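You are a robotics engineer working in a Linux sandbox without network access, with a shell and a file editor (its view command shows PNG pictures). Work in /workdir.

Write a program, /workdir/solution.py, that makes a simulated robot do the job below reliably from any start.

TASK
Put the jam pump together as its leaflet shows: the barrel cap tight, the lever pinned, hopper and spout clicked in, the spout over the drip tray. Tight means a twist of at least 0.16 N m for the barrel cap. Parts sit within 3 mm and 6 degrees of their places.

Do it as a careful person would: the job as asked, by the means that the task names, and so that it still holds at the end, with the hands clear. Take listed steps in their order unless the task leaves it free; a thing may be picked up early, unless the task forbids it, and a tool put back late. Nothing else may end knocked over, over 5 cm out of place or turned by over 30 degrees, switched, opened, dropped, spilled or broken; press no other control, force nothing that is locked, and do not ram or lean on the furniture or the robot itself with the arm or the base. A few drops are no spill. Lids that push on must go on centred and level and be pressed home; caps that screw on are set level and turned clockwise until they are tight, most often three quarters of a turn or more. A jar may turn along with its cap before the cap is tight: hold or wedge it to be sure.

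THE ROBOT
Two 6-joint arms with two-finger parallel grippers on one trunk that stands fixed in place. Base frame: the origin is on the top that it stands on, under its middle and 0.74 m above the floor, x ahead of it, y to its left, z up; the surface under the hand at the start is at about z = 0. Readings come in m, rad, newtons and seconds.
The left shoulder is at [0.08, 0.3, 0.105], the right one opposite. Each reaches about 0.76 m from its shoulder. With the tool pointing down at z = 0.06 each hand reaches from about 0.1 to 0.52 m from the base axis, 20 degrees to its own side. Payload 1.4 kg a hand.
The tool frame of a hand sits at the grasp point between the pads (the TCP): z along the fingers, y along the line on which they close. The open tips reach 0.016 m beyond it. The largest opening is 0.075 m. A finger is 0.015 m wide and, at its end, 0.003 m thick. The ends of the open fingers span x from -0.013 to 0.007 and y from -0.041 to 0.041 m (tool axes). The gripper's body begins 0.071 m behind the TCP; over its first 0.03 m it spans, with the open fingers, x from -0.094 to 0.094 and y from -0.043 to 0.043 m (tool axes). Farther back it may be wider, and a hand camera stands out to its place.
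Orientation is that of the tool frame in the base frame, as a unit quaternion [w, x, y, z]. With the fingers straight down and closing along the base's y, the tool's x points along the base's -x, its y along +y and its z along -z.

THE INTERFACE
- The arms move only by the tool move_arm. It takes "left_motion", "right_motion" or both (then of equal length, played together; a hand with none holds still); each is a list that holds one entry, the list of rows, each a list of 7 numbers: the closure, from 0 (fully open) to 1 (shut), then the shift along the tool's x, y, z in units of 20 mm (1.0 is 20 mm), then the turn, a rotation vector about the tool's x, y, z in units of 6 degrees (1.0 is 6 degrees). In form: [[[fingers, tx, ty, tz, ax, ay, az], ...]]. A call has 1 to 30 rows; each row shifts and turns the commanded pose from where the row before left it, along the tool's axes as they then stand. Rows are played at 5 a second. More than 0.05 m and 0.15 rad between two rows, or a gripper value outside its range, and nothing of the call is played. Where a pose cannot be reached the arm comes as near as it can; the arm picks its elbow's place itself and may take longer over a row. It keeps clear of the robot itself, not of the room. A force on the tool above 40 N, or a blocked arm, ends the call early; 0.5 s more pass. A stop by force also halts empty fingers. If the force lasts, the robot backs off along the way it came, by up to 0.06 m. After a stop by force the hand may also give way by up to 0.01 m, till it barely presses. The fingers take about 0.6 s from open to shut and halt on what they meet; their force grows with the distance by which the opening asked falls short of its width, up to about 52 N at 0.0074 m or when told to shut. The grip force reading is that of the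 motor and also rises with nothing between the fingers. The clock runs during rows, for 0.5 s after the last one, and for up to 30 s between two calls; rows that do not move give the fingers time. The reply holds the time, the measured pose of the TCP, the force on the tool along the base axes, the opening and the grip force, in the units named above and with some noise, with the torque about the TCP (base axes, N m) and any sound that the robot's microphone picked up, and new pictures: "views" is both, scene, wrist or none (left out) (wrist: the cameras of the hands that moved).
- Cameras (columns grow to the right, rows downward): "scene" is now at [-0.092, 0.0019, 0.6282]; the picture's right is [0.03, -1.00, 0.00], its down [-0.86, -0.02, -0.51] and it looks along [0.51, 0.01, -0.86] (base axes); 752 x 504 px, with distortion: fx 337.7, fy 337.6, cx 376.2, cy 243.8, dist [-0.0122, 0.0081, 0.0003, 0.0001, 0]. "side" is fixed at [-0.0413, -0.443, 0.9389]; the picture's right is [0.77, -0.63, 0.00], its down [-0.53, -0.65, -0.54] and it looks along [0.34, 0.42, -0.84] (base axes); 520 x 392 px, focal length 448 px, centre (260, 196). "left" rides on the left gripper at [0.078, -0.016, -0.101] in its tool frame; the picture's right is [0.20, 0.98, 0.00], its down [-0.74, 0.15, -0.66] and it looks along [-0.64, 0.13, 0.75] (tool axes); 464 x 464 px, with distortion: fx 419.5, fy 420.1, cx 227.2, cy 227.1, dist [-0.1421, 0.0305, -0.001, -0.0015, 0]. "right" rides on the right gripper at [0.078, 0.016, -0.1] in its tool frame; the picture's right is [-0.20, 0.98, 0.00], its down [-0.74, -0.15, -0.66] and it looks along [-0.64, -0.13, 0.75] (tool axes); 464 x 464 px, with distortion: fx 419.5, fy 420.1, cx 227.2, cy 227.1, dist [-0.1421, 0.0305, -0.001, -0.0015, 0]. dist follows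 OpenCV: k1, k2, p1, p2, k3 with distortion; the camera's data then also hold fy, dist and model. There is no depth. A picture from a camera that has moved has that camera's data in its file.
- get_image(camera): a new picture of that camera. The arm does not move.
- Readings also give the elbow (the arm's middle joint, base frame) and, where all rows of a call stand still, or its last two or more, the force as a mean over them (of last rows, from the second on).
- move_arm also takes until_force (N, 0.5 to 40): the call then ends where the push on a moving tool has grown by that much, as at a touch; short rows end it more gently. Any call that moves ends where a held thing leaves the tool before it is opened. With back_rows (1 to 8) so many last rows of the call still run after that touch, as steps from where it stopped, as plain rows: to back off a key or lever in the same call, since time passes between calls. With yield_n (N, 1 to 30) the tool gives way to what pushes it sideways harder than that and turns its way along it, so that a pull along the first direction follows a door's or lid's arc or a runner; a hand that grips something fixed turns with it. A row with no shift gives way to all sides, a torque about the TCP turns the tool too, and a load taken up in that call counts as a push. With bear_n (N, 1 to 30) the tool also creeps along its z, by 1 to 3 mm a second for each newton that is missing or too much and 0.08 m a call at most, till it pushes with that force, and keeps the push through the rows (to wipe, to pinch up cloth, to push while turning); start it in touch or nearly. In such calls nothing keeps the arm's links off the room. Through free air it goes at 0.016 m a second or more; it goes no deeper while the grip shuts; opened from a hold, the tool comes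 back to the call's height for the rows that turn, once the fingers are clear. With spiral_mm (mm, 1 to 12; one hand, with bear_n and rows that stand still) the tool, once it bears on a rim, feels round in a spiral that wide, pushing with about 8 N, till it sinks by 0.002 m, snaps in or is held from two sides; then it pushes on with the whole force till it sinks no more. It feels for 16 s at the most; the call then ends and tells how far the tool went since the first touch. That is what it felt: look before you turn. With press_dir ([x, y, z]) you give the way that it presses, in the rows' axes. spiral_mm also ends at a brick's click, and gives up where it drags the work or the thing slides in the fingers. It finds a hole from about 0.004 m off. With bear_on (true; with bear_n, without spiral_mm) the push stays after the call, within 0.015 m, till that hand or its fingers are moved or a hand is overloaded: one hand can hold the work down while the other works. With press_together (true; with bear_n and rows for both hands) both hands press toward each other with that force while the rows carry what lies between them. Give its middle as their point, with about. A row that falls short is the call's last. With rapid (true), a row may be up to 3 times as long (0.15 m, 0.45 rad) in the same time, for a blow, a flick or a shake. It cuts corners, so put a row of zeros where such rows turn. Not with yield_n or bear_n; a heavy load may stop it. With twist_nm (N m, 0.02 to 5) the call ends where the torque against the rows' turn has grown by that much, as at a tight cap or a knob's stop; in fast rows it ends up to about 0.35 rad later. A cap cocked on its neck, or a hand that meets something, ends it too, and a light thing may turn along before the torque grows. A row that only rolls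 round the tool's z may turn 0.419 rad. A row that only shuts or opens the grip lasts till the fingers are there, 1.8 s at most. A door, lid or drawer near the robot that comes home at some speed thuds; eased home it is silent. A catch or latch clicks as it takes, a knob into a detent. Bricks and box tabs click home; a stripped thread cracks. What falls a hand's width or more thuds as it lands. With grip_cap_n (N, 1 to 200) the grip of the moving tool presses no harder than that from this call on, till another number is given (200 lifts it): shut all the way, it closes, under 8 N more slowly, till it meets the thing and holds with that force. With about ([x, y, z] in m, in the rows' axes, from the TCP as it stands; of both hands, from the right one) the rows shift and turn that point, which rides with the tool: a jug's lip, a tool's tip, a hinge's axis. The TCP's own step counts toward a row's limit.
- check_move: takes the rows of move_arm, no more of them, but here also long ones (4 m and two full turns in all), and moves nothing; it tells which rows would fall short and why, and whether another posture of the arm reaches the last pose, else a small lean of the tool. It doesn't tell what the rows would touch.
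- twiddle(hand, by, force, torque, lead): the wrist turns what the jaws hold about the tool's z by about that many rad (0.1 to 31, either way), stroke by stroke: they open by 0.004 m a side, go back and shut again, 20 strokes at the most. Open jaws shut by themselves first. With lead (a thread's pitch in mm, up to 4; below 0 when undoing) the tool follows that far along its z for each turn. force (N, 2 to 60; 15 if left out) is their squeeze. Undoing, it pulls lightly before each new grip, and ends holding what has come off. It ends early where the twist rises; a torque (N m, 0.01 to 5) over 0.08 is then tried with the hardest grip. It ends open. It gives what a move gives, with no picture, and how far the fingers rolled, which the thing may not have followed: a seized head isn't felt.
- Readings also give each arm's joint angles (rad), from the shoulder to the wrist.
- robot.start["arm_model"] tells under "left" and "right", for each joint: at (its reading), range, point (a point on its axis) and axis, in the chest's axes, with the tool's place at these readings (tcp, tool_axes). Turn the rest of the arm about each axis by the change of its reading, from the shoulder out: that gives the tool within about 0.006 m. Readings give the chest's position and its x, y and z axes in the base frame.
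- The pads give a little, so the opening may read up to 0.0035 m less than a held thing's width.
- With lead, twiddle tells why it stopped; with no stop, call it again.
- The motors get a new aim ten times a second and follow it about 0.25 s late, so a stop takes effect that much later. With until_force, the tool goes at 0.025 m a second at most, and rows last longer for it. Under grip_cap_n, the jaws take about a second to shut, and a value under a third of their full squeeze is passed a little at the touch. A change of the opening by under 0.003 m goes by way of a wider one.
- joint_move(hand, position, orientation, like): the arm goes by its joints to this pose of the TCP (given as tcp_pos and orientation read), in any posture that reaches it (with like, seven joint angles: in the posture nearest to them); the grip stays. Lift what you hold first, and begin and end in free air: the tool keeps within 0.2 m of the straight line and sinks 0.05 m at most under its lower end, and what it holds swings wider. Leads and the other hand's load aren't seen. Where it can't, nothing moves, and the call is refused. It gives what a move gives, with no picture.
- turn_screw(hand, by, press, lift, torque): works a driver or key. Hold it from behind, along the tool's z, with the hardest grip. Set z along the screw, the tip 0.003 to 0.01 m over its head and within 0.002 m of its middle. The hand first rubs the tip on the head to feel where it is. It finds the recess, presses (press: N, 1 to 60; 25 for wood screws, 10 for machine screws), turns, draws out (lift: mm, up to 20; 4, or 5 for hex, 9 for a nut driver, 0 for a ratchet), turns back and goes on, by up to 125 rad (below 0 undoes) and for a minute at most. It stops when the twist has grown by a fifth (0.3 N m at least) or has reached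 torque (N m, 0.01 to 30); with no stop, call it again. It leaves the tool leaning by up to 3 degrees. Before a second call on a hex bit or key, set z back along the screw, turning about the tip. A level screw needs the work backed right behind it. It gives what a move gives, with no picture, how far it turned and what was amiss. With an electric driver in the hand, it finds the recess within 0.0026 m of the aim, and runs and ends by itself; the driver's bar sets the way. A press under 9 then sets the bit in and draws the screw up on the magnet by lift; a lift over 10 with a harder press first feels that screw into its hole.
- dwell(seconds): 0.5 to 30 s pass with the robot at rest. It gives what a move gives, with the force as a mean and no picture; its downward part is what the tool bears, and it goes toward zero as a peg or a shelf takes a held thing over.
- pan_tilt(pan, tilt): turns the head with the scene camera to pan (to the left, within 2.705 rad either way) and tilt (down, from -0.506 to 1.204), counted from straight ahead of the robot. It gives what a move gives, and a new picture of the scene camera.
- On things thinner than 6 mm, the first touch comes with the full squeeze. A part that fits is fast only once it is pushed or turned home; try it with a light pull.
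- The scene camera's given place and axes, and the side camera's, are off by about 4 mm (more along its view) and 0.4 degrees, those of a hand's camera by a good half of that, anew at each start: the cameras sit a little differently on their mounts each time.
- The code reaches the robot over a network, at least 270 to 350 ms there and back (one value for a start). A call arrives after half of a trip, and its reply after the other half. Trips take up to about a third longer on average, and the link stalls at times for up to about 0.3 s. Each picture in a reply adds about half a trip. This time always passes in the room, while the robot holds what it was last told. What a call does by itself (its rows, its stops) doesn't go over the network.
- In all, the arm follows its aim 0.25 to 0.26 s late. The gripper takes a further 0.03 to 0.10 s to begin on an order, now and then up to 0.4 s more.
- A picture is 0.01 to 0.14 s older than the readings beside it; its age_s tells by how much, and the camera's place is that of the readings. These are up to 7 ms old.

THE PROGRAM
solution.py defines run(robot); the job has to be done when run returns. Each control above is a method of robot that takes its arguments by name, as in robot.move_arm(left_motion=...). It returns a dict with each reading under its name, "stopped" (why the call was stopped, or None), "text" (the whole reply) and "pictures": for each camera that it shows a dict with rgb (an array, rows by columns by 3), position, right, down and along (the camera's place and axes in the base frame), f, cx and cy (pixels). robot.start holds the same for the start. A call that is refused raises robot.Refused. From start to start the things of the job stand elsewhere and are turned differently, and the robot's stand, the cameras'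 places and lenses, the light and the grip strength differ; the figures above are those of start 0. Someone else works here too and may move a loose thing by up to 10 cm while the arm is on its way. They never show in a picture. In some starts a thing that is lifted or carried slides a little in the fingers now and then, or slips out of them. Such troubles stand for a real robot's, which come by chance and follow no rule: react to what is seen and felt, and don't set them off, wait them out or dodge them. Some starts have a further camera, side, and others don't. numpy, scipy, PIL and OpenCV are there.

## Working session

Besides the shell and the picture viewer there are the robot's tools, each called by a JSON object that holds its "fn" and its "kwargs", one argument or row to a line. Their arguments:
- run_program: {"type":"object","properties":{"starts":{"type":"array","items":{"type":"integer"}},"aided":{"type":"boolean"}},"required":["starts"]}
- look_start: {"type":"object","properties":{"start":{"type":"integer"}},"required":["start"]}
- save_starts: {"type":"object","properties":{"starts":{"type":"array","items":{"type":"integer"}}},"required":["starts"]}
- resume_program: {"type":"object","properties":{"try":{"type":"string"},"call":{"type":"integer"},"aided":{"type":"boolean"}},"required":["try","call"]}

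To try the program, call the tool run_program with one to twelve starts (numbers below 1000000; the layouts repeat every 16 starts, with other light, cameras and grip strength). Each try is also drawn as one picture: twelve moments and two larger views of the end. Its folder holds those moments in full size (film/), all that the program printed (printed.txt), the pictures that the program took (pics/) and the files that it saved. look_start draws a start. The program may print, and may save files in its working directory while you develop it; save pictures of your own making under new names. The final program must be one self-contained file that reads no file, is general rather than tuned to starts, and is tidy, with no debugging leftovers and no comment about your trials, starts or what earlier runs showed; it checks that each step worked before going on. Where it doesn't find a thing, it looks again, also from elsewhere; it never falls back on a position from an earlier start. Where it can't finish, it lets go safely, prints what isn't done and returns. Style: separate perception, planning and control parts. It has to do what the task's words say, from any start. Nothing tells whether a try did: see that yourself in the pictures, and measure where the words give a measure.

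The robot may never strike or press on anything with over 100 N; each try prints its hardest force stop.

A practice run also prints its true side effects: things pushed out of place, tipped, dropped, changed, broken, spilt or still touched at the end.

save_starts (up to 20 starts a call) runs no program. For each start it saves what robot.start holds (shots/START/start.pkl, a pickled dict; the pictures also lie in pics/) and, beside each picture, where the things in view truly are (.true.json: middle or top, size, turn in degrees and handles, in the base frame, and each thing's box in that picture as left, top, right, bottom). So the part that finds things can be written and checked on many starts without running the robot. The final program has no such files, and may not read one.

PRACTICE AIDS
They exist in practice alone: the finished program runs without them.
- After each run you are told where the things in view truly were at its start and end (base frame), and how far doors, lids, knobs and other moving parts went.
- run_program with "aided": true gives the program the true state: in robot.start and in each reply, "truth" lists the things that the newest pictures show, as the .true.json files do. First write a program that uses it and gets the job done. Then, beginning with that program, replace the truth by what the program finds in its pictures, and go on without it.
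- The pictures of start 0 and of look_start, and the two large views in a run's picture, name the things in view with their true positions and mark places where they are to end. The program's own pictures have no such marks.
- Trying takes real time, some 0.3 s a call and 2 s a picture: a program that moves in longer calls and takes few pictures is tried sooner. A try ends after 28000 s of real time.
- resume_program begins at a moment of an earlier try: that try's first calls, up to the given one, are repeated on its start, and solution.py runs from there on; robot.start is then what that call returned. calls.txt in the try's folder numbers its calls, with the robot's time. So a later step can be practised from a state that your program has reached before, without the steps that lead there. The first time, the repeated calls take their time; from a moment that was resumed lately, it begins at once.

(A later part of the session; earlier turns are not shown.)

```bash
cd /workdir; cat src/30_edges.py src/32_belief.py src/34_tracking.py
```

```text
# ======================================================================================
# Perception, part 1: pictures, and fitting shapes to their edges
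# ======================================================================================

MAP_BORDER = 110


class Picture:
    """One picture with its lens and the camera's place as the robot reads it."""

    def __init__(self, data, camera=None):
        self.camera = camera
        self.rgb = np.asarray(data["rgb"])[..., :3]
        self.height, self.width = self.rgb.shape[:2]
        self.focal = np.array([data["f"], data.get("fy", data["f"])])
        self.centre = np.array([data["cx"], data["cy"]])
        self.dist = np.array(data.get("dist", np.zeros(5)), float)
        axes = np.array([data["right"], data["down"], data["along"]]).T
        self.frame = pose(data["position"], Rotation.from_matrix(axes).as_matrix())
        self.blocked = np.zeros(self.rgb.shape[:2], bool)
        self.tone = cv2.GaussianBlur(np.log(self.rgb.astype(np.float32) + 22), (0, 0), 0.7)
        self._edge_maps = None

    def project(self, points):
        """Pixels of points that are given in the camera's axes."""
        depth = np.maximum(points[..., 2], 1e-3)
        x, y = np.clip(points[..., 0] / depth, -1.5, 1.5), np.clip(points[..., 1] / depth, -1.5, 1.5)
        k1, k2, p1, p2, _ = self.dist
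        r2 = x * x + y * y
        gain = 1 + r2 * (k1 + k2 * r2)
        return np.stack([x * gain + 2 * p1 * x * y + p2 * (r2 + 2 * x * x),
                         y * gain + p1 * (r2 + 2 * y * y) + 2 * p2 * x * y], -1) * self.focal + self.centre

    def rays(self, pixels):
        """Directions, in the camera's axes, of pixels."""
        matrix = np.array([[self.focal[0], 0, self.centre[0]], [0, self.focal[1], self.centre[1]], [0, 0, 1]])
        flat = cv2.undistortPoints(np.asarray(pixels, float).reshape(-1, 1, 2), matrix, self.dist)[:, 0]
        return np.c_[flat, np.ones(len(flat))]

    def shows(self, pixels, border=3):
        """Which pixels lie in the picture and are not covered by the hand."""
        size = np.array([self.width, self.height])
        inside = ((pixels >= border) & (pixels <= size - 1 - border)).all(-1)
        index = np.clip(np.rint(pixels).astype(int), 0, size - 1)
        return inside & ~self.blocked[index[..., 1], index[..., 0]]

    def forget_edges(self):
        self._edge_maps = None

    def edge_maps(self):
        """Edge strength, from 0 to 1, across each of eight directions, with an empty border."""
        if self._edge_maps is None:
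            gx = cv2.Sobel(self.tone, cv2.CV_32F, 1, 0, scale=0.125)
            gy = cv2.Sobel(self.tone, cv2.CV_32F, 0, 1, scale=0.125)
            xx, yy, xy = (gx * gx).mean(2), (gy * gy).mean(2), (gx * gy).mean(2)
            size = strength(np.sqrt(xx + yy)) * ~self.blocked
            maps = []
            for angle in np.arange(8) * math.pi / 8:
                c, s = math.cos(angle), math.sin(angle)
                share = (c * c * xx + 2 * c * s * xy + s * s * yy) / (xx + yy + 1e-9)
                maps.append((size * share ** 3).astype(np.float32))
            self._edge_maps = np.pad(maps, ((0, 0), (MAP_BORDER, MAP_BORDER), (MAP_BORDER, MAP_BORDER)))
        return self._edge_maps


def strength(gradient):
    return gradient ** 2 / (gradient ** 2 + 0.022 ** 2)


def seen_edges(picture, shape, placed, others=()):
    """The shape's visible edge points, with their pixels and normals, when it is placed so in the camera's axes."""
    back = inv(placed)
    points, tangents = shape.edges_from(back[:3, 3])
    local = apply(placed, points)
    pixels = picture.project(local)
    ahead = picture.project(apply(placed, points + 1e-4 * tangents)) - pixels
    length = np.linalg.norm(ahead, axis=1)
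    keep = picture.shows(pixels) & (local[:, 2] > 0.02) & (length * local[:, 2] > 0.2e-4 * picture.focal[0])
    keep[keep] = ~shape.hides(points[keep], back[:3, 3], -0.5 * MM)
    for other, other_placed, grow in others:
        other_back = inv(other_placed)
        keep[keep] = ~other.hides(apply(other_back, local[keep]), other_back[:3, 3], grow)
    normals = np.c_[-ahead[keep, 1], ahead[keep, 0]] / length[keep, None]
    return points[keep], pixels[keep], normals, keep


def nearest_edges(picture, pixels, normals, sigma):
    """For each pixel the offset along its normal to the likeliest edge, and that edge's weight."""
    steps = np.arange(-math.ceil(5 * sigma) - 3, math.ceil(5 * sigma) + 4) * 0.5
    profile = 0
    for slide in (-1.2, 0.0, 1.2):
        base = pixels + slide * np.c_[normals[:, 1], -normals[:, 0]]
        grid = (base[:, None] + steps[None, :, None] * normals[:, None]).astype(np.float32)
        profile = profile + cv2.remap(picture.tone, grid, None, cv2.INTER_LINEAR, borderMode=cv2.BORDER_REPLICATE)
    slope = np.sqrt(((profile[:, 3:] - profile[:, :-3]) ** 2).mean(2)) / 4.5
    steps = steps[:-3] + 0.75
    before, here, after = slope[:, :-2], slope[:, 1:-1], slope[:, 2:]
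    offset = steps[1:-1] + 0.25 * (before - after) / np.minimum(before - 2 * here + after, -1e-9)
    weight = np.where((here >= before) & (here > after), strength(here) * np.exp(-0.5 * (offset / sigma) ** 2), 0)
    best = weight.argmax(1)
    rows = np.arange(len(pixels))
    found = weight[rows, best] > 0
    return np.where(found, offset[rows, best], 0), weight[rows, best]


def edge_jacobian(picture, placed, points, normals):
    """How far each edge pixel moves along its normal for a small motion of the shape in its own axes."""
    local = apply(placed, points)
    pixels = picture.project(local)
    slope = np.stack([((picture.project(local + 1e-5 * axis) - pixels) * normals).sum(1) for axis in np.eye(3)], 1)
    slope = slope @ placed[:3, :3] / 1e-5
    return np.c_[slope, np.cross(points, slope)]


class Fit:
    """A shape's pose in the camera's axes, what the picture tells about it, and how well the edges agree."""

    def __init__(self, placed, information, support, count):
        self.placed, self.information, self.support, self.count = placed, information, support, count
        self.surprise = 0.0


def refine(picture, shape, start, expected, covariance, others=(), sigmas=(3, 3, 2, 2, 1.4, 1.0, 1.0)):
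    """Pulls the shape onto the edges near start, held back by a prior on its pose."""
    placed, prior = start, np.linalg.inv(covariance)
    information, support, count = np.zeros((6, 6)), 0.0, 0
    for sigma in sigmas:
        points, pixels, normals, _ = seen_edges(picture, shape, placed, others)
        count = len(points)
        if count < 8:
            return Fit(placed, np.zeros((6, 6)), 0.0, count)
        offset, weight = nearest_edges(picture, pixels, normals, sigma)
        jacobian = edge_jacobian(picture, placed, points, normals)
        weighted = jacobian.T * weight / (1.0 + count / 150)
        information = weighted @ jacobian
        step = np.linalg.solve(information + prior, weighted @ offset + prior @ log6(inv(placed) @ expected))
        placed, support = placed @ exp6(step), weight.mean()
    return Fit(placed, information, support, count)


def slide_over(plane, pixels, reach, most=300):
    """The mean of a bordered map under the pixels, for each shift of them by up to reach."""
    total = np.zeros((2 * reach + 1, 2 * reach + 1), np.float32)
    pick = np.linspace(0, len(pixels) - 1, min(len(pixels), most)).astype(int)
    for k, (x, y) in zip(pick, np.rint(pixels[pick]).astype(int) + MAP_BORDER - reach):
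        total += plane(k)[y:y + 2 * reach + 1, x:x + 2 * reach + 1]
    return total / max(len(pick), 1)


def best_shifts(picture, shape, placed, reach, others=(), count=3, bonus=0.0):
    """The best (score, pose) when the shape's outline is slid over the picture by up to reach pixels."""
    points, pixels, normals, _ = seen_edges(picture, shape, placed, others)
    if len(points) < 8:
        return []
    maps = picture.edge_maps()
    bins = np.rint(np.arctan2(normals[:, 1], normals[:, 0]) * 8 / math.pi).astype(int) % 8
    score = cv2.GaussianBlur(slide_over(lambda k: maps[bins[k]], pixels, reach) + bonus, (0, 0), 1.0)
    rows, columns = np.nonzero(score == ndimage.maximum_filter(score, 7))
    middle = apply(placed, points.mean(0))
    pixel, out = picture.project(middle), []
    for k in np.argsort(-score[rows, columns])[:count]:
        ray = picture.rays(pixel + (columns[k] - reach, rows[k] - reach))[0]
        out.append((float(score[rows[k], columns[k]]), shifted(placed, ray * middle[2] - middle)))
    return out


def start_poses(picture, shape, expected, covariance, others):
    """Poses that cover the ways in which the outline may be deformed, and how far it may be shifted in pixels."""
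    points, pixels, _, _ = seen_edges(picture, shape, expected, others)
    if len(points) < 8:
        return [], 0
    root = np.linalg.cholesky(covariance)
    moved = np.array([picture.project(apply(expected @ exp6(column), points)) - pixels for column in root.T])
    slide = moved.mean(1)
    ways, sizes, _ = np.linalg.svd((moved - slide[:, None]).reshape(6, -1) / math.sqrt(len(points)), full_matrices=False)
    counts = np.minimum(np.floor(sizes[:3] / 1.1), (3, 2, 1))
    grid = itertools.product(*(np.arange(-n, n + 1) * 2.6 / (n + 0.5) for n in counts))
    reach = min(MAP_BORDER, int(3.2 * np.linalg.norm(slide, 2)) + 5)
    return [expected @ exp6(root @ ways[:, :3] @ np.array(g)) for g in grid], reach


def locate(picture, shape, expected, covariance, others=()):
    """The best fit of a shape whose pose in the camera's axes is roughly known; None if it is out of view."""
    starts, reach = start_poses(picture, shape, expected, covariance, others)
    if not starts:
        return None
    found = sorted((hit for start in starts for hit in best_shifts(picture, shape, start, reach, others)),
                   key=lambda hit: -hit[0])
    prior = np.linalg.inv(covariance)
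    fits = [refine(picture, shape, start, expected, covariance, others)
            for start in [expected] + [placed for _, placed in found[:3]]]
    most = max(fit.count for fit in fits) + 1
    for fit in fits:
        offset = log6(inv(expected) @ fit.placed)
        fit.surprise = math.sqrt(offset @ prior @ offset)
    return max(fits, key=lambda fit: fit.support * (fit.count / most) ** 0.3 - 0.004 * fit.surprise ** 2)


# ======================================================================================
# Perception, part 2: a Kalman filter over the arms' errors, the cameras' mounts and the things' poses
# ======================================================================================

OFFSET, SLOP, FLEX, ROOT = slice(0, 6), slice(6, 12), slice(12, 18), slice(18, 24)
SLOP_SPREAD = np.array([0.13, 0.07, 0.09, 0.1, 0.1, 0.12]) * DEG


def on_table(shift, angle):
    """Covariance of a thing that stands on the table, from mm and degrees."""
    return spread(np.array([shift, shift, 0.15]), np.array([0.05, 0.05, angle]))


class ArmModel:
    """Where an arm truly is for given joint readings."""

    def __init__(self, hand, errors):
        self.hand, self.offsets, self.flex = hand, errors[OFFSET] + errors[SLOP], errors[FLEX]
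        foot = pose(arm_root(hand))
        self.root = foot @ exp6(errors[ROOT]) @ inv(foot)

    def torques(self, q):
        return gravity_torques(self.hand, link_frames(self.hand, q))

    def frames(self, q, load=0.0):
        return self.root @ link_frames(self.hand, q + self.offsets + self.flex * (self.torques(q) + load))

    def tool(self, q, load=0.0):
        return self.frames(q, load)[..., 6, :, :]

    def joints(self, tool, load=0.0):
        """The readings that put the tool at these true poses; NaN where there are none."""
        q = inverse(self.hand, inv(self.root) @ tool) - self.offsets
        return q - self.flex * (self.torques(q) + load)


def arm_prior(hand):
    """Mean and covariance of an arm's errors; in a usual posture they nearly cancel at the fingertips."""
    mean = np.zeros(24)
    mean[FLEX] = np.array([0, 0.035, 0.08, 0.4, 0.7, 0]) * DEG
    root = np.diag(np.r_[np.array([0.8, 0.8, 1.3, 3.2, 1.8, 2.6]) * DEG, SLOP_SPREAD,
                         np.array([0.01, 0.025, 0.06, 0.15, 0.3, 0.01]) * DEG,
                         np.array([5, 5, 4]) * MM, np.array([0.5, 0.6, 0.02]) * DEG])
    frames = link_frames(hand, np.array([0.3, 0.45, 1.45, 1.2, 0, 0]))
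    root[18:21, OFFSET] = -arm_jacobian(hand, frames, frames[6, :3, 3])[:3] @ root[OFFSET, OFFSET]
    return mean, root @ root.T


class Belief:
    """Each thing hangs on a parent: the room (None), a hand or another thing."""

    def __init__(self):
        self.mean, self.covariance = np.zeros(0), np.zeros((0, 0))
        self.slots, self.parents, self.nominal = {}, {}, {}
        self.joints, self.openings = {}, dict.fromkeys(HANDS, FULL_OPENING)
        for hand in HANDS:
            self._reset(hand, *arm_prior(hand))
            self.put(hand + " camera", hand, CAMERA_MOUNT[hand], spread(np.array([1.8, 1.8, 2.5]), 0.25))
        self.put("head", None, pose(), spread(0.01, 0.001))
        self.put("scene camera", "head", pose(), spread(np.array([3.5, 3.5, 5]), 0.4))

    def _reset(self, name, mean, covariance):
        if name not in self.slots:
            self.slots[name] = slice(len(self.mean), len(self.mean) + len(mean))
            self.mean, self.covariance = np.r_[self.mean, mean], np.pad(self.covariance, (0, len(mean)))
        slot = self.slots[name]
        self.covariance[slot], self.covariance[:, slot] = 0, 0
        self.mean[slot], self.covariance[slot, slot] = mean, covariance

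    def put(self, name, parent, frame, covariance):
        self._reset(name, np.zeros(6), covariance)
        self.parents[name], self.nominal[name] = parent, frame

    def forget(self, name):
        self.parents.pop(name, None)

    def loosen(self, name, covariance):
        self.covariance[self.slots[name], self.slots[name]] += covariance

    def things(self):
        return [name for name in SHAPES if name in self.parents]

    def held(self, hand):
        return next((name for name in self.things() if self.parents[name] == hand), None)

    def arm(self, hand):
        return ArmModel(hand, self.mean[self.slots[hand]].copy())

    def read(self, hand, q):
        """Takes new joint readings; the joints' play is drawn anew as far as they have moved."""
        moved = np.abs(q - self.joints.get(hand, q)).max()
        self.joints[hand] = q
        if moved > 0.2 * DEG:
            kept = 0.9 * math.exp(-moved / 0.5)
            index = np.arange(len(self.mean))[self.slots[hand]][SLOP]
            self.mean[index] *= kept
            self.covariance[index] *= kept
            self.covariance[:, index] *= kept
            self.covariance[index, index] += (1 - kept ** 2) * SLOP_SPREAD ** 2

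    def local(self, name):
        return self.nominal[name] @ exp6(self.mean[self.slots[name]])

    def where(self, name):
        if name is None:
            return pose()
        if name in HANDS:
            return self.arm(name).tool(self.joints[name])
        return self.where(self.parents[name]) @ self.local(name)

    def _linearise(self, name, joints):
        """A pose in the room, and its small motion in the room's axes for a change of the state."""
        if name is None:
            return pose(), np.zeros((6, len(self.mean)))
        if name in HANDS:
            model, jacobian = self.arm(name), np.zeros((6, len(self.mean)))
            frames = model.frames(joints[name])
            twists = arm_jacobian(name, frames, np.zeros(3))
            jacobian[:, self.slots[name]] = np.c_[twists, twists, twists * model.torques(joints[name]),
                                                  adjoint(pose(arm_root(name)))]
            return frames[6], jacobian
        parent, jacobian = self._linearise(self.parents[name], joints)
        frame = parent @ self.local(name)
        jacobian[:, self.slots[name]] += adjoint(frame)
        return frame, jacobian

    def relative(self, viewer, name, joints=None):
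        """A thing's pose as seen from a viewer, and its small motion in its own axes for a change of the state."""
        joints = {**self.joints, **(joints or {})}
        (eye, eye_jacobian), (frame, jacobian) = self._linearise(viewer, joints), self._linearise(name, joints)
        return inv(eye) @ frame, adjoint(inv(frame)) @ (jacobian - eye_jacobian)

    def expect(self, viewer, name, joints=None):
        placed, jacobian = self.relative(viewer, name, joints)
        return placed, jacobian @ self.covariance @ jacobian.T

    def update(self, camera, name, fit, floor):
        """Takes in a fit that was made with this belief, widened by floor, as its prior."""
        before = self.mean.copy()
        for _ in range(3):
            placed, jacobian = self.relative(camera, name)
            cross = self.covariance @ jacobian.T
            expected = jacobian @ cross + floor
            surprise = log6(inv(placed) @ fit.placed) + jacobian @ (self.mean - before)
            self.mean = before + cross @ np.linalg.solve(expected, surprise)
        shrink = cross @ np.linalg.solve(fit.information @ expected + np.eye(6), fit.information) @ cross.T
        self.covariance -= (shrink + shrink.T) / 2


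# ======================================================================================
# Perception, part 3: following known things in new pictures
# ======================================================================================

LEAST_SUPPORT = 0.56
FAINT = {"spout": 0.12}  # so much less is asked of a part that mirrors the table


def finger_shape():
    """The sharp edges of the open fingers, as the hand's own camera sees them."""
    s = Shape(1.5)
    for sign in (-1, 1):
        inner = sign * FULL_OPENING / 2 / MM
        tip, knee = (6.35, inner + 2.07 * sign, 16), (8.06, inner + 6.24 * sign, -13.95)
        s.line(tip, knee, trim=2)
        s.line(knee, (9, inner + 20.95 * sign, -51.55), trim=4)
        s.line(tip, (6.35, inner, 16), trim=0.3)
        s.line((6.35, inner, 16), (-7.56, inner, 16), trim=1.5)
        s.line((-7.56, inner, 16), (-42, inner + 0.6 * sign, -30.7), trim=3)
    return s


def gripper_mask(picture, mount, opening, margin=4):
    """The pixels of a wrist picture that the fingers and their rail cover."""
    pieces = [np.array([(x, y, z) for x, z in ((12, -61), (12, -75), (-3, -61)) for y in np.linspace(-70, 70, 15)])]
    for sign in (-1, 1):
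        slices = [np.array([(x, sign * (opening / 2 / MM + y), z)
                            for x, y in ((back, 0), (front, 0), (front, thick), (back, 0.3 * thick))])
                  for z, back, front, thick in FINGER_SLICES]
        pieces += [np.r_[a, b] for a, b in zip(slices, slices[1:])]
    mask = np.zeros(picture.rgb.shape[:2], np.uint8)
    for piece in pieces:
        corners = np.rint(picture.project(apply(inv(mount), piece * MM))).astype(np.int32)
        cv2.fillConvexPoly(mask, cv2.convexHull(corners), 1)
    return cv2.dilate(mask, cv2.getStructuringElement(cv2.MORPH_ELLIPSE, (2 * margin + 1, 2 * margin + 1))) > 0


def arms_mask(picture, belief):
    """The pixels that the arms cover, but for the hand that the camera rides on."""
    mask, back = np.zeros(picture.rgb.shape[:2], np.uint8), inv(belief.where(picture.camera))
    for hand in HANDS:
        first = FOREARM_END if belief.parents[picture.camera] == hand else 0
        local = apply(back, arm_spheres(hand, belief.arm(hand).frames(belief.joints[hand]), belief.openings[hand]))
        for centre, pixel, radius in list(zip(local, picture.project(local), SPHERE_RADII))[first:]:
            if centre[2] > 0.05 and np.abs(centre[:2]).max() < 1.5 * centre[2]:
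                size = (radius + 10 * MM) * picture.focal[0] * np.linalg.norm(centre) / centre[2] ** 2
                cv2.circle(mask, tuple(int(v) for v in pixel), int(size) + 1, 1, -1)
    return mask > 0


def fit_floor(name, placed):
    """What a fit may be off by, however many edges agree: mostly along the line of sight."""
    sight = np.r_[inv(placed)[:3, 3], 0, 0, 0] * (0.003 if name == "base" else 0.008)
    return spread(0.2, 0.12) + np.outer(sight, sight)


class Tracker:
    """Fits shapes to pictures where the belief expects them, and hands good fits back to it."""

    def __init__(self, belief):
        self.belief = belief

    def occluders(self, camera, name, placed):
        """The things that may stand between the camera and the named one."""
        back, out = inv(self.belief.where(camera)), []
        middle, radius = self._ball(name, placed)
        for other in self.belief.things():
            other_placed = back @ self.belief.where(other)
            other_middle, other_radius = self._ball(other, other_placed)
            share = np.clip(other_middle @ middle / (middle @ middle), 0, 1)
            if other != name and np.linalg.norm(other_middle - share * middle) < other_radius + share * radius:
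                out.append((SHAPES[other], other_placed, -MM if self.belief.parents[name] == other else MM))
        holder = self.belief.parents[name]
        if holder in HANDS and holder != self.belief.parents[camera]:
            out.append((gripper_shape(self.belief.openings[holder]), back @ self.belief.where(holder), MM))
        return out

    @staticmethod
    def _ball(name, placed):
        low, high = SHAPES[name].bounds
        return apply(placed, (low + high) / 2), np.linalg.norm(high - low) / 2

    def fit(self, picture, name, wider=0.0):
        expected, covariance = self.belief.expect(picture.camera, name)
        return locate(picture, SHAPES[name], expected, covariance + fit_floor(name, expected) + wider,
                      self.occluders(picture.camera, name, expected))

    def _accept(self, picture, name, fit, least_points, least_support):
        if fit is None or fit.count < (10 if name == "ball" else least_points) or fit.surprise > 5.5 \
                or fit.support < least_support - FAINT.get(name, 0):
            return None
        self.belief.update(picture.camera, name, fit, fit_floor(name, fit.placed))
        return fit

    def follow(self, picture, name, least_points=25, least_support=LEAST_SUPPORT):
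        """Returns the fit if the picture shows the thing about where it is believed to be."""
        return self._accept(picture, name, self.fit(picture, name), least_points, least_support)

    def misses(self, picture, name):
        """Whether the picture should show the thing where it is believed to be, and clearly does not."""
        fit = self.fit(picture, name)
        return bool(fit) and fit.count >= 20 and (fit.support < 0.53 - FAINT.get(name, 0) or fit.surprise > 5.5)

    def follow_held(self, picture, name, slide):
        """Follows a held part; it is taken to have slid only where that fits clearly better."""
        fit = self.fit(picture, name)
        if fit and (fit.support < 0.8 or fit.surprise > 3):
            slid = self.fit(picture, name, slide)
            if slid.support > max(fit.support + (0.07 if fit.surprise < 4 else -0.02), 0.62):
                self.belief.loosen(name, slide)
                fit = slid
        return self._accept(picture, name, fit, 25, LEAST_SUPPORT)

    def follow_all(self, picture, but=()):
        """Follows the other things that are well in view and not yet well known."""
        for name in self.belief.things():
            expected, covariance = self.belief.expect(picture.camera, name)
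            middle, _ = self._ball(name, expected)
            if name not in but and 0.05 < middle[2] < 0.45 and picture.shows(picture.project(middle)) \
                    and np.trace(covariance[:3, :3]) > (0.8 * MM) ** 2:
                self.follow(picture, name, least_points=40, least_support=0.62)

    def follow_fingers(self, picture, hand):
        """Finds how the camera sits on its mount from a picture of the fully open fingers."""
        picture.blocked = np.zeros_like(picture.blocked)
        expected, covariance = self.belief.expect(picture.camera, hand)
        floor = spread(0.3, 0.3)
        fit = locate(picture, finger_shape(), expected, covariance + floor)
        if fit and fit.support > LEAST_SUPPORT and fit.surprise < 4.5:
            self.belief.update(picture.camera, hand, fit, floor)
```

```bash
cd /workdir; cat src/36_finding.py
```

```text
# ======================================================================================
# Perception, part 4: finding things anywhere on the table by their colours and outlines
# ======================================================================================

TINTS = {"red": (1.1, 0.1), "blue": (-0.8, 0.9), "gold": (0.16, -0.85), "grey": (-0.19, 0.25)}  # log R/G, B/G less wood's
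# The score at which a sighting is as likely true as false, from afar and from close by, and how far above that it is
# sure, or worth a second look.
LIKELY = {"base": (1.15, 1.15), "lid": (1.2, 1.1), "hopper": (1.0, 0.95), "lever": (1.25, 1.1), "tray": (1.22, 1.13),
          "cap": (1.2, 1.1), "piston": (1.2, 1.1), "spout": (1.25, 0.95), "pin": (1.3, 1.25), "cage": (1.2, 1.1),
          "ball": (1.55, 1.3)}
SURE, DOUBTFUL = 0.15, -0.35
BY_SIZE = ("lid", "hopper", "lever", "tray", "cap", "piston", "spout", "pin", "cage", "ball")
WORK_AREA = np.array([(-0.42, -0.55), (0.33, 0.75)])  # round the pump
CLOSE = 0.42


def lying_spread(name, frame, shift, angle):
    """Covariance, in its own axes, of a thing that may have moved on the table by so many mm and degrees."""
    upright = name in ROUND_AXIS and abs(frame[2, 2]) > 0.99
    level = adjoint(pose(rotation=frame[:3, :3].T))
    wobble = spread(0.01, 0.001) if frame[2, 2] > 0.99 else spread(0.7, np.array([2.0, 2.0, 0.01 if name in ROUND_AXIS else 2]))
    return level @ on_table(shift, 0.01 if upright else angle) @ level.T + wobble


def paint(picture, shape, placed, margin=0):
    """A canvas round the shape, with the number of the patch at each pixel counted from 1, and the canvas's corner."""
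    hulls = [picture.project(apply(placed, corners)) for _, corners in shape.patches]
    pixels = np.concatenate(hulls)
    corner = np.floor(pixels.min(0)).astype(int) - margin
    canvas = np.zeros((np.ceil(pixels.max(0)).astype(int) + margin + 1 - corner)[::-1], np.uint8)
    for number, hull in enumerate(hulls, 1):
        cv2.fillConvexPoly(canvas, cv2.convexHull(np.rint(8 * (hull - corner)).astype(np.int32)), number, shift=3)
    return canvas, corner


def pixels_of(canvas, corner):
    return np.argwhere(canvas)[:, ::-1] + corner


def grown(mask, size):
    return cv2.dilate(mask.astype(np.uint8), cv2.getStructuringElement(cv2.MORPH_ELLIPSE, (2 * size + 1,) * 2)) > 0


@dataclasses.dataclass
class Sighting:
    name: str
    frame: np.ndarray
    score: float
    eye: np.ndarray
    chance: float = 1.0

    @property
    def merit(self):
        return self.score - LIKELY[self.name][int(self.is_close)]

    @property
    def middle(self):
        return apply(self.frame, np.mean(SHAPES[self.name].bounds, 0))

    @property
    def is_close(self):
        return np.linalg.norm(self.eye - self.middle) < CLOSE

    def agrees(self, other):
        return self.name == other.name and np.linalg.norm(self.middle - other.middle) < 0.02


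class Search:
    """One picture made ready for finding things: what is known is masked, the rest is sorted by colour."""

    def __init__(self, picture, camera, area, known):
        self.picture, self.camera, self.back = copy.copy(picture), camera, inv(camera)
        self.picture.forget_edges()
        grid = np.moveaxis(np.mgrid[:picture.height, :picture.width][::-1], 0, -1)
        self.ground = self.at_height(grid.reshape(-1, 2), 0.0).reshape(*grid.shape[:2], 3)
        self.on_table = ((self.ground[..., :2] > area[0]) & (self.ground[..., :2] < area[1])).all(-1)
        for shape, frame in known:
            self.cover(shape, frame)
        self.maps = self._colour_maps()

    def at_height(self, pixels, height):
        rays = self.picture.rays(pixels) @ self.camera[:3, :3].T
        return self.camera[:3, 3] + rays * (self.camera[2, 3] - height) / np.maximum(-rays[:, 2:], 1e-3)

    def cover(self, shape, frame):
        """Masks a thing whose place is known."""
        canvas = np.zeros(self.picture.blocked.shape, np.uint8)
        for _, corners in shape.patches:
            local = apply(self.back @ frame, corners)
            ends = np.concatenate([local + share * (local[:, None] - local) for share in np.linspace(0, 0.5, 6)])
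            ends = ends.reshape(-1, 3)[ends.reshape(-1, 3)[:, 2] > 0.12]
            if len(ends):
                cv2.fillConvexPoly(canvas, cv2.convexHull(np.rint(self.picture.project(ends)).astype(np.int32)), 1)
        self.picture.blocked = self.picture.blocked | grown(canvas, 2)
        self.picture.forget_edges()

    @property
    def open_table(self):
        return self.on_table & ~self.picture.blocked

    def _colour_maps(self):
        """For each colour, how much each pixel has of it, judged against the wood near by."""
        red, green, blue = np.moveaxis(cv2.GaussianBlur(np.log(self.picture.rgb + np.float32(8)), (0, 0), 0.6), -1, 0)
        tint = np.dstack([red - green, blue - green, green])
        usual = self.open_table & (np.abs(tint[..., :2] - (0.21, -0.34)) < 0.2).all(-1)
        tint -= np.median(tint[usual], 0) if usual.sum() > 500 else (0.21, -0.34, 4.8)
        wood = (usual & (np.linalg.norm(tint[..., :2], axis=-1) < 0.13)).astype(np.float32)[..., None]
        tint -= cv2.GaussianBlur(tint * wood, (0, 0), 15) / (cv2.GaussianBlur(wood, (0, 0), 15)[..., None] + 0.05)
        maps = {}
        for colour, usual in TINTS.items():
            share = tint[..., :2] @ usual / np.dot(usual, usual)
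            aside = np.linalg.norm(tint[..., :2] - share[..., None] * usual, axis=-1)
            maps[colour] = np.clip((share - 0.22) / 0.33, 0, 1) * np.clip(2 - aside / (0.04 + 0.25 * np.abs(share) * np.hypot(*usual)), 0, 1)
        maps["grey"] *= 1 - maps["blue"]
        maps["black"] = np.clip((-tint[..., 2] - 0.6) / 0.5, 0, 1) * (1 - maps["blue"]) * (1 - maps["red"])
        return {colour: np.pad(plane.astype(np.float32), MAP_BORDER) for colour, plane in maps.items()}

    def blobs(self, colours):
        """The pixels of each patch of these colours on the open table."""
        inner = (slice(MAP_BORDER, -MAP_BORDER),) * 2
        mask = (np.max([self.maps[colour][inner] for colour in colours], 0) > 0.6) & self.open_table
        labels, _ = ndimage.label(grown(mask, 2))
        return [pixels_of((labels[box] == k) & mask[box], (box[1].start, box[0].start))
                for k, box in enumerate(ndimage.find_objects(labels), 1)]

    def _colours(self, shape, placed, reach=0):
        """How well the colours agree, for each shift by up to reach pixels, and the share of the shape in view."""
        margin = max(3, int(0.005 * self.picture.focal[0] / placed[2, 3]))
        canvas, corner = paint(self.picture, shape, placed, margin)
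        outside, scores, weights = ~grown(canvas, 1), [np.full((2 * reach + 1,) * 2, 0.4)], [0.5]
        for colour in {colour for colour, _ in shape.patches} - {None}:
            mask = np.isin(canvas, [k for k, (own, _) in enumerate(shape.patches, 1) if own == colour])
            inside, round_it = (pixels_of(part, corner) for part in (mask, grown(mask, margin) & outside))
            inside, round_it = (part[self.picture.shows(part, 0)] for part in (inside, round_it))
            scores.append(slide_over(lambda _: self.maps[colour], inside, reach, 60)
                          - 1.5 * slide_over(lambda _: self.maps[colour], round_it, reach, 60))
            weights.append(math.sqrt(len(inside)))
        return np.average(scores, 0, weights), self.picture.shows(pixels_of(canvas, corner), 0).mean()

    def judge(self, name, frame, shift=3.0, angle=6.0):
        """Fits a thing near a pose on the table, and scores its edges and colours; None if too little of it shows."""
        placed, covariance = self.back @ frame, lying_spread(name, frame, shift, angle)
        if placed[2, 3] < 0.03 or self._colours(SHAPES[name], placed)[1] < 0.3:
            return None
        fit = locate(self.picture, SHAPES[name], placed, covariance)
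        if fit is None:
            return None
        colours, shown = self._colours(SHAPES[name], fit.placed)
        score = 1.4 * fit.support + 0.6 * colours.item() - 0.9 * max(0.0, 0.92 - shown)
        return Sighting(name, self.camera @ fit.placed, score, self.camera[:3, 3])

    def _guesses(self, name, rests):
        """Scores and poses from sliding the thing, in each of its turns, over each blob of its colour and size."""
        shape, found = SHAPES[name], []
        colour = max((colour for colour, _ in shape.patches if colour), key=lambda c: c != "grey" and c != "black")
        corners = np.concatenate([corners for own, corners in shape.patches if own == colour])
        size = np.linalg.norm(np.ptp(corners, axis=0))
        for blob in self.blobs({colour, "black"} if name == "lever" else {colour}):
            centre, extent = (blob.min(0) + blob.max(0)) / 2, np.ptp(blob, axis=0).max() + 1
            scale = self.picture.focal[0] / apply(self.back, self.at_height(centre, 0.0))[0, 2]
            if not 0.12 * size < extent / scale < 2 * size + 0.1 or len(blob) < 0.004 * (size * scale) ** 2 + 3:
                continue
            reach = min(MAP_BORDER, int(max(extent / 2, 0.55 * size * scale - extent / 2)) + 3)
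            for rest in rests:
                count = 1 if name in ROUND_AXIS and abs(rest[2, 2]) > 0.99 else 36 if size > 0.1 else 24
                for yaw in np.arange(count // 2 if name == "tray" else count) * 2 * math.pi / count:
                    frame = turn(EZ, yaw) @ rest
                    middle = apply(frame, corners.mean(0))
                    frame = shifted(frame, self.at_height(centre, middle[2])[0] - middle)
                    bonus, _ = self._colours(shape, self.back @ frame, reach)
                    for score, placed in best_shifts(self.picture, shape, self.back @ frame, reach, count=1, bonus=bonus):
                        moved = apply(self.camera @ placed, corners.mean(0))
                        pixel = self.picture.project(apply(self.back, moved))
                        found.append((score, shifted(frame, self.at_height(pixel, middle[2])[0] - apply(frame, corners.mean(0)))))
        return sorted(found, key=lambda guess: -guess[0])

    def sightings(self, name, toppled=False):
        """The likeliest poses of a thing in this picture, best first."""
        tried = []
        for _, frame in self._guesses(name, [pose()] + (TOPPLED[name] if toppled else [])):
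            if len(tried) < 6 and all(gap(frame, other)[0] > 0.015 or gap(frame, other)[1] > 0.4 for other in tried):
                tried.append(frame)
        return sorted(filter(None, (self.judge(name, frame) for frame in tried)), key=lambda seen: -seen.score)

    def clutter(self):
        """Boxes round whatever else lies on the open table, the higher the larger it is."""
        inner = (slice(MAP_BORDER, -MAP_BORDER),) * 2
        mask = (np.max([plane[inner] for plane in self.maps.values()], 0) > 0.6) & self.open_table
        labels, count = ndimage.label(grown(~grown(~mask, 2), 2))
        for k in range(1, count + 1):
            middle, size, angle = cv2.minAreaRect(self.ground[labels == k][:, :2].astype(np.float32) / MM)
            if min(size) > 15:
                shape = Shape()
                shape.box(-size[0] / 2, size[0] / 2, -size[1] / 2, size[1] / 2, 0, np.clip(0.4 * min(size), 12, 65))
                yield shape, flat_pose(*np.multiply(middle, MM), angle * DEG)


class Finder:
    """Finds the parts that the belief lacks, and keeps book on where they may still be."""

    def __init__(self, belief, tracker):
        self.belief, self.tracker = belief, tracker
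        self.area, self.cells, self.chances = np.array([(-0.2, -0.8), (0.75, 0.8)]), None, None
        self.leads, self.upset, self.has_new_loss = [], set(), False

    @property
    def missing(self):
        return [name for name in BY_SIZE if name not in self.belief.parents]

    def search(self, picture):
        return Search(picture, self.belief.where(picture.camera), self.area, self._solids())

    def _adopt(self, picture, sighting):
        name, frame = sighting.name, sighting.frame
        if tilt_of(frame) < 10 * DEG:
            frame = flat_pose(*frame[:2, 3], yaw_of(frame))
        self.belief.put(name, None, frame, lying_spread(name, frame, 8, 8))
        self.tracker.follow(picture, name, least_points=10, least_support=0.3)
        self.leads = [lead for lead in self.leads if lead.name != name and np.linalg.norm(lead.middle - sighting.middle) > 0.02]

    def find_base(self, picture):
        """Looks for the pump's base, and for the leaflet that stands behind it; returns whether the base shows."""
        seen = self.search(picture).sightings("base")
        if not seen or seen[0].merit < SURE:
            return False
        self._adopt(picture, seen[0])
        middle = self.belief.where("base")[:2, 3]
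        self.belief.put("leaflet", None, flat_pose(*middle + (0.155, 0.03), 0), on_table(40, 3))
        self.area = middle + WORK_AREA
        self.cells = np.array([(x, y, 0.008) for x in np.arange(*self.area[:, 0], 0.025) for y in np.arange(*self.area[:, 1], 0.025)])
        self.cells = self.cells[np.min([np.linalg.norm(self.cells - arm_root(hand), axis=1) for hand in HANDS], 0) < 0.68]
        self._expect_near(np.r_[middle, 0], 0.35)
        return True

    def _expect_near(self, place, radius):
        self.chances = 0.01 + np.exp(-0.5 * (np.linalg.norm(self.cells - place, axis=1) / radius) ** 2)

    def lose(self, name):
        """The part is no longer where it was believed to be; it may have fallen over."""
        if name in self.belief.parents:
            self._expect_near(self.belief.where(name)[:3, 3] * (1, 1, 0), 0.1)
        self.belief.forget(name)
        self.upset.add(name)
        self.leads, self.has_new_loss = [], True

    def check(self, picture):
        """Loses each loose part that the picture does not show where it lay."""
        for name in BY_SIZE:
            if self.belief.parents.get(name, "lost") is None and self.tracker.misses(picture, name):
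                self.lose(name)

    def _convinces(self, seen):
        """One clear view is enough, or two fair ones from different places; an upset part needs a close one."""
        if not seen.is_close:
            return seen.merit > SURE and seen.name not in self.upset
        others = [lead.merit for lead in self.leads if lead.agrees(seen) and np.linalg.norm(lead.eye - seen.eye) > 0.05]
        return seen.merit > SURE or any(seen.merit + other > 0 for other in others)

    def scan(self, picture):
        """Looks for all missing parts in a picture."""
        search = self.search(picture)
        points, _ = self.targets()
        clarity = self.clarity(picture, search.camera, points)
        self.chances *= 1 - 0.9 * np.minimum(3 * clarity[:len(self.cells)], 1)
        for lead, share in zip(self.leads, clarity[len(self.cells):]):
            lead.chance *= 1 - 0.9 * share
        for name in self.missing:
            seen = search.sightings(name, name in self.upset)
            seen += filter(None, [search.judge(name, lead.frame, 6, 10) for lead in self.leads if lead.name == name][:4])
            seen = sorted((each for each in seen if each.merit > DOUBTFUL), key=lambda each: -each.score)
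            if seen and self._convinces(seen[0]):
                self._adopt(picture, seen[0])
                search.cover(SHAPES[name], self.belief.where(name))
                continue
            for each in seen[:2]:
                repeats = sum(lead.is_close for lead in self.leads if lead.agrees(each))
                each.chance = 30 * math.exp(6 * min(each.merit, 0.3)) * 0.15 ** repeats
                self.leads = sorted(self.leads + [each], key=lambda lead: -lead.score)

    def targets(self):
        """The places where a missing part may be, and their chances."""
        free = np.ones(len(self.cells), bool)
        for shape, frame in self._solids():
            free &= shape.distance(apply(inv(frame), self.cells)) > 0.008
        return np.vstack([self.cells] + [lead.middle for lead in self.leads]), \
            np.r_[self.chances * free, [lead.chance for lead in self.leads]]

    def _solids(self, but=None):
        things = [(SHAPES[name], self.belief.where(name)) for name in self.belief.things() if name != but]
        walls = [(SURROUNDINGS, self.belief.where("leaflet"))] if "leaflet" in self.belief.parents else []
        return [(STAND, pose())] + things + walls

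    def clarity(self, picture, camera, points, but=None, margin=0.008):
        """How well, from 0 to 1, such a picture shows each point when the camera is at that pose."""
        local = apply(inv(camera), points)
        shown = (local[:, 2] > 0.1) & picture.shows(picture.project(local), 30)
        for shape, frame in self._solids(but):
            back = inv(frame)
            shown[shown] = ~shape.hides(apply(back, points[shown]), apply(back, camera[:3, 3]), margin)
        distance = np.linalg.norm(local, axis=1)
        return shown * np.minimum(0.33 * camera[2, 3] / distance ** 2, 1)

    def focus(self):
        """The place round which a missing part is likeliest."""
        points, chances = self.targets()
        return points[(np.exp(-0.5 * (cdist(points, points) / 0.05) ** 2) @ chances * (chances > 0) + chances).argmax()]

    def give_up_on(self, place):
        self.chances[np.linalg.norm(self.cells - place, axis=1) < 0.05] *= 0.3
        for lead in self.leads:
            lead.chance *= 0.3 if np.linalg.norm(lead.middle - place) < 0.05 else 1.0

    def shows_ball(self, picture):
        """Whether the red of the ball shows in the pump's neck."""
        search = Search(picture, self.belief.where(picture.camera), self.area, [])
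        x, y = np.rint(picture.project(apply(search.back @ self.belief.where("base"), np.r_[NECK, 74] * MM))).astype(int) + MAP_BORDER
        return (search.maps["red"][y - 12:y + 13, x - 12:x + 13] > 0.6).sum() > 40
```

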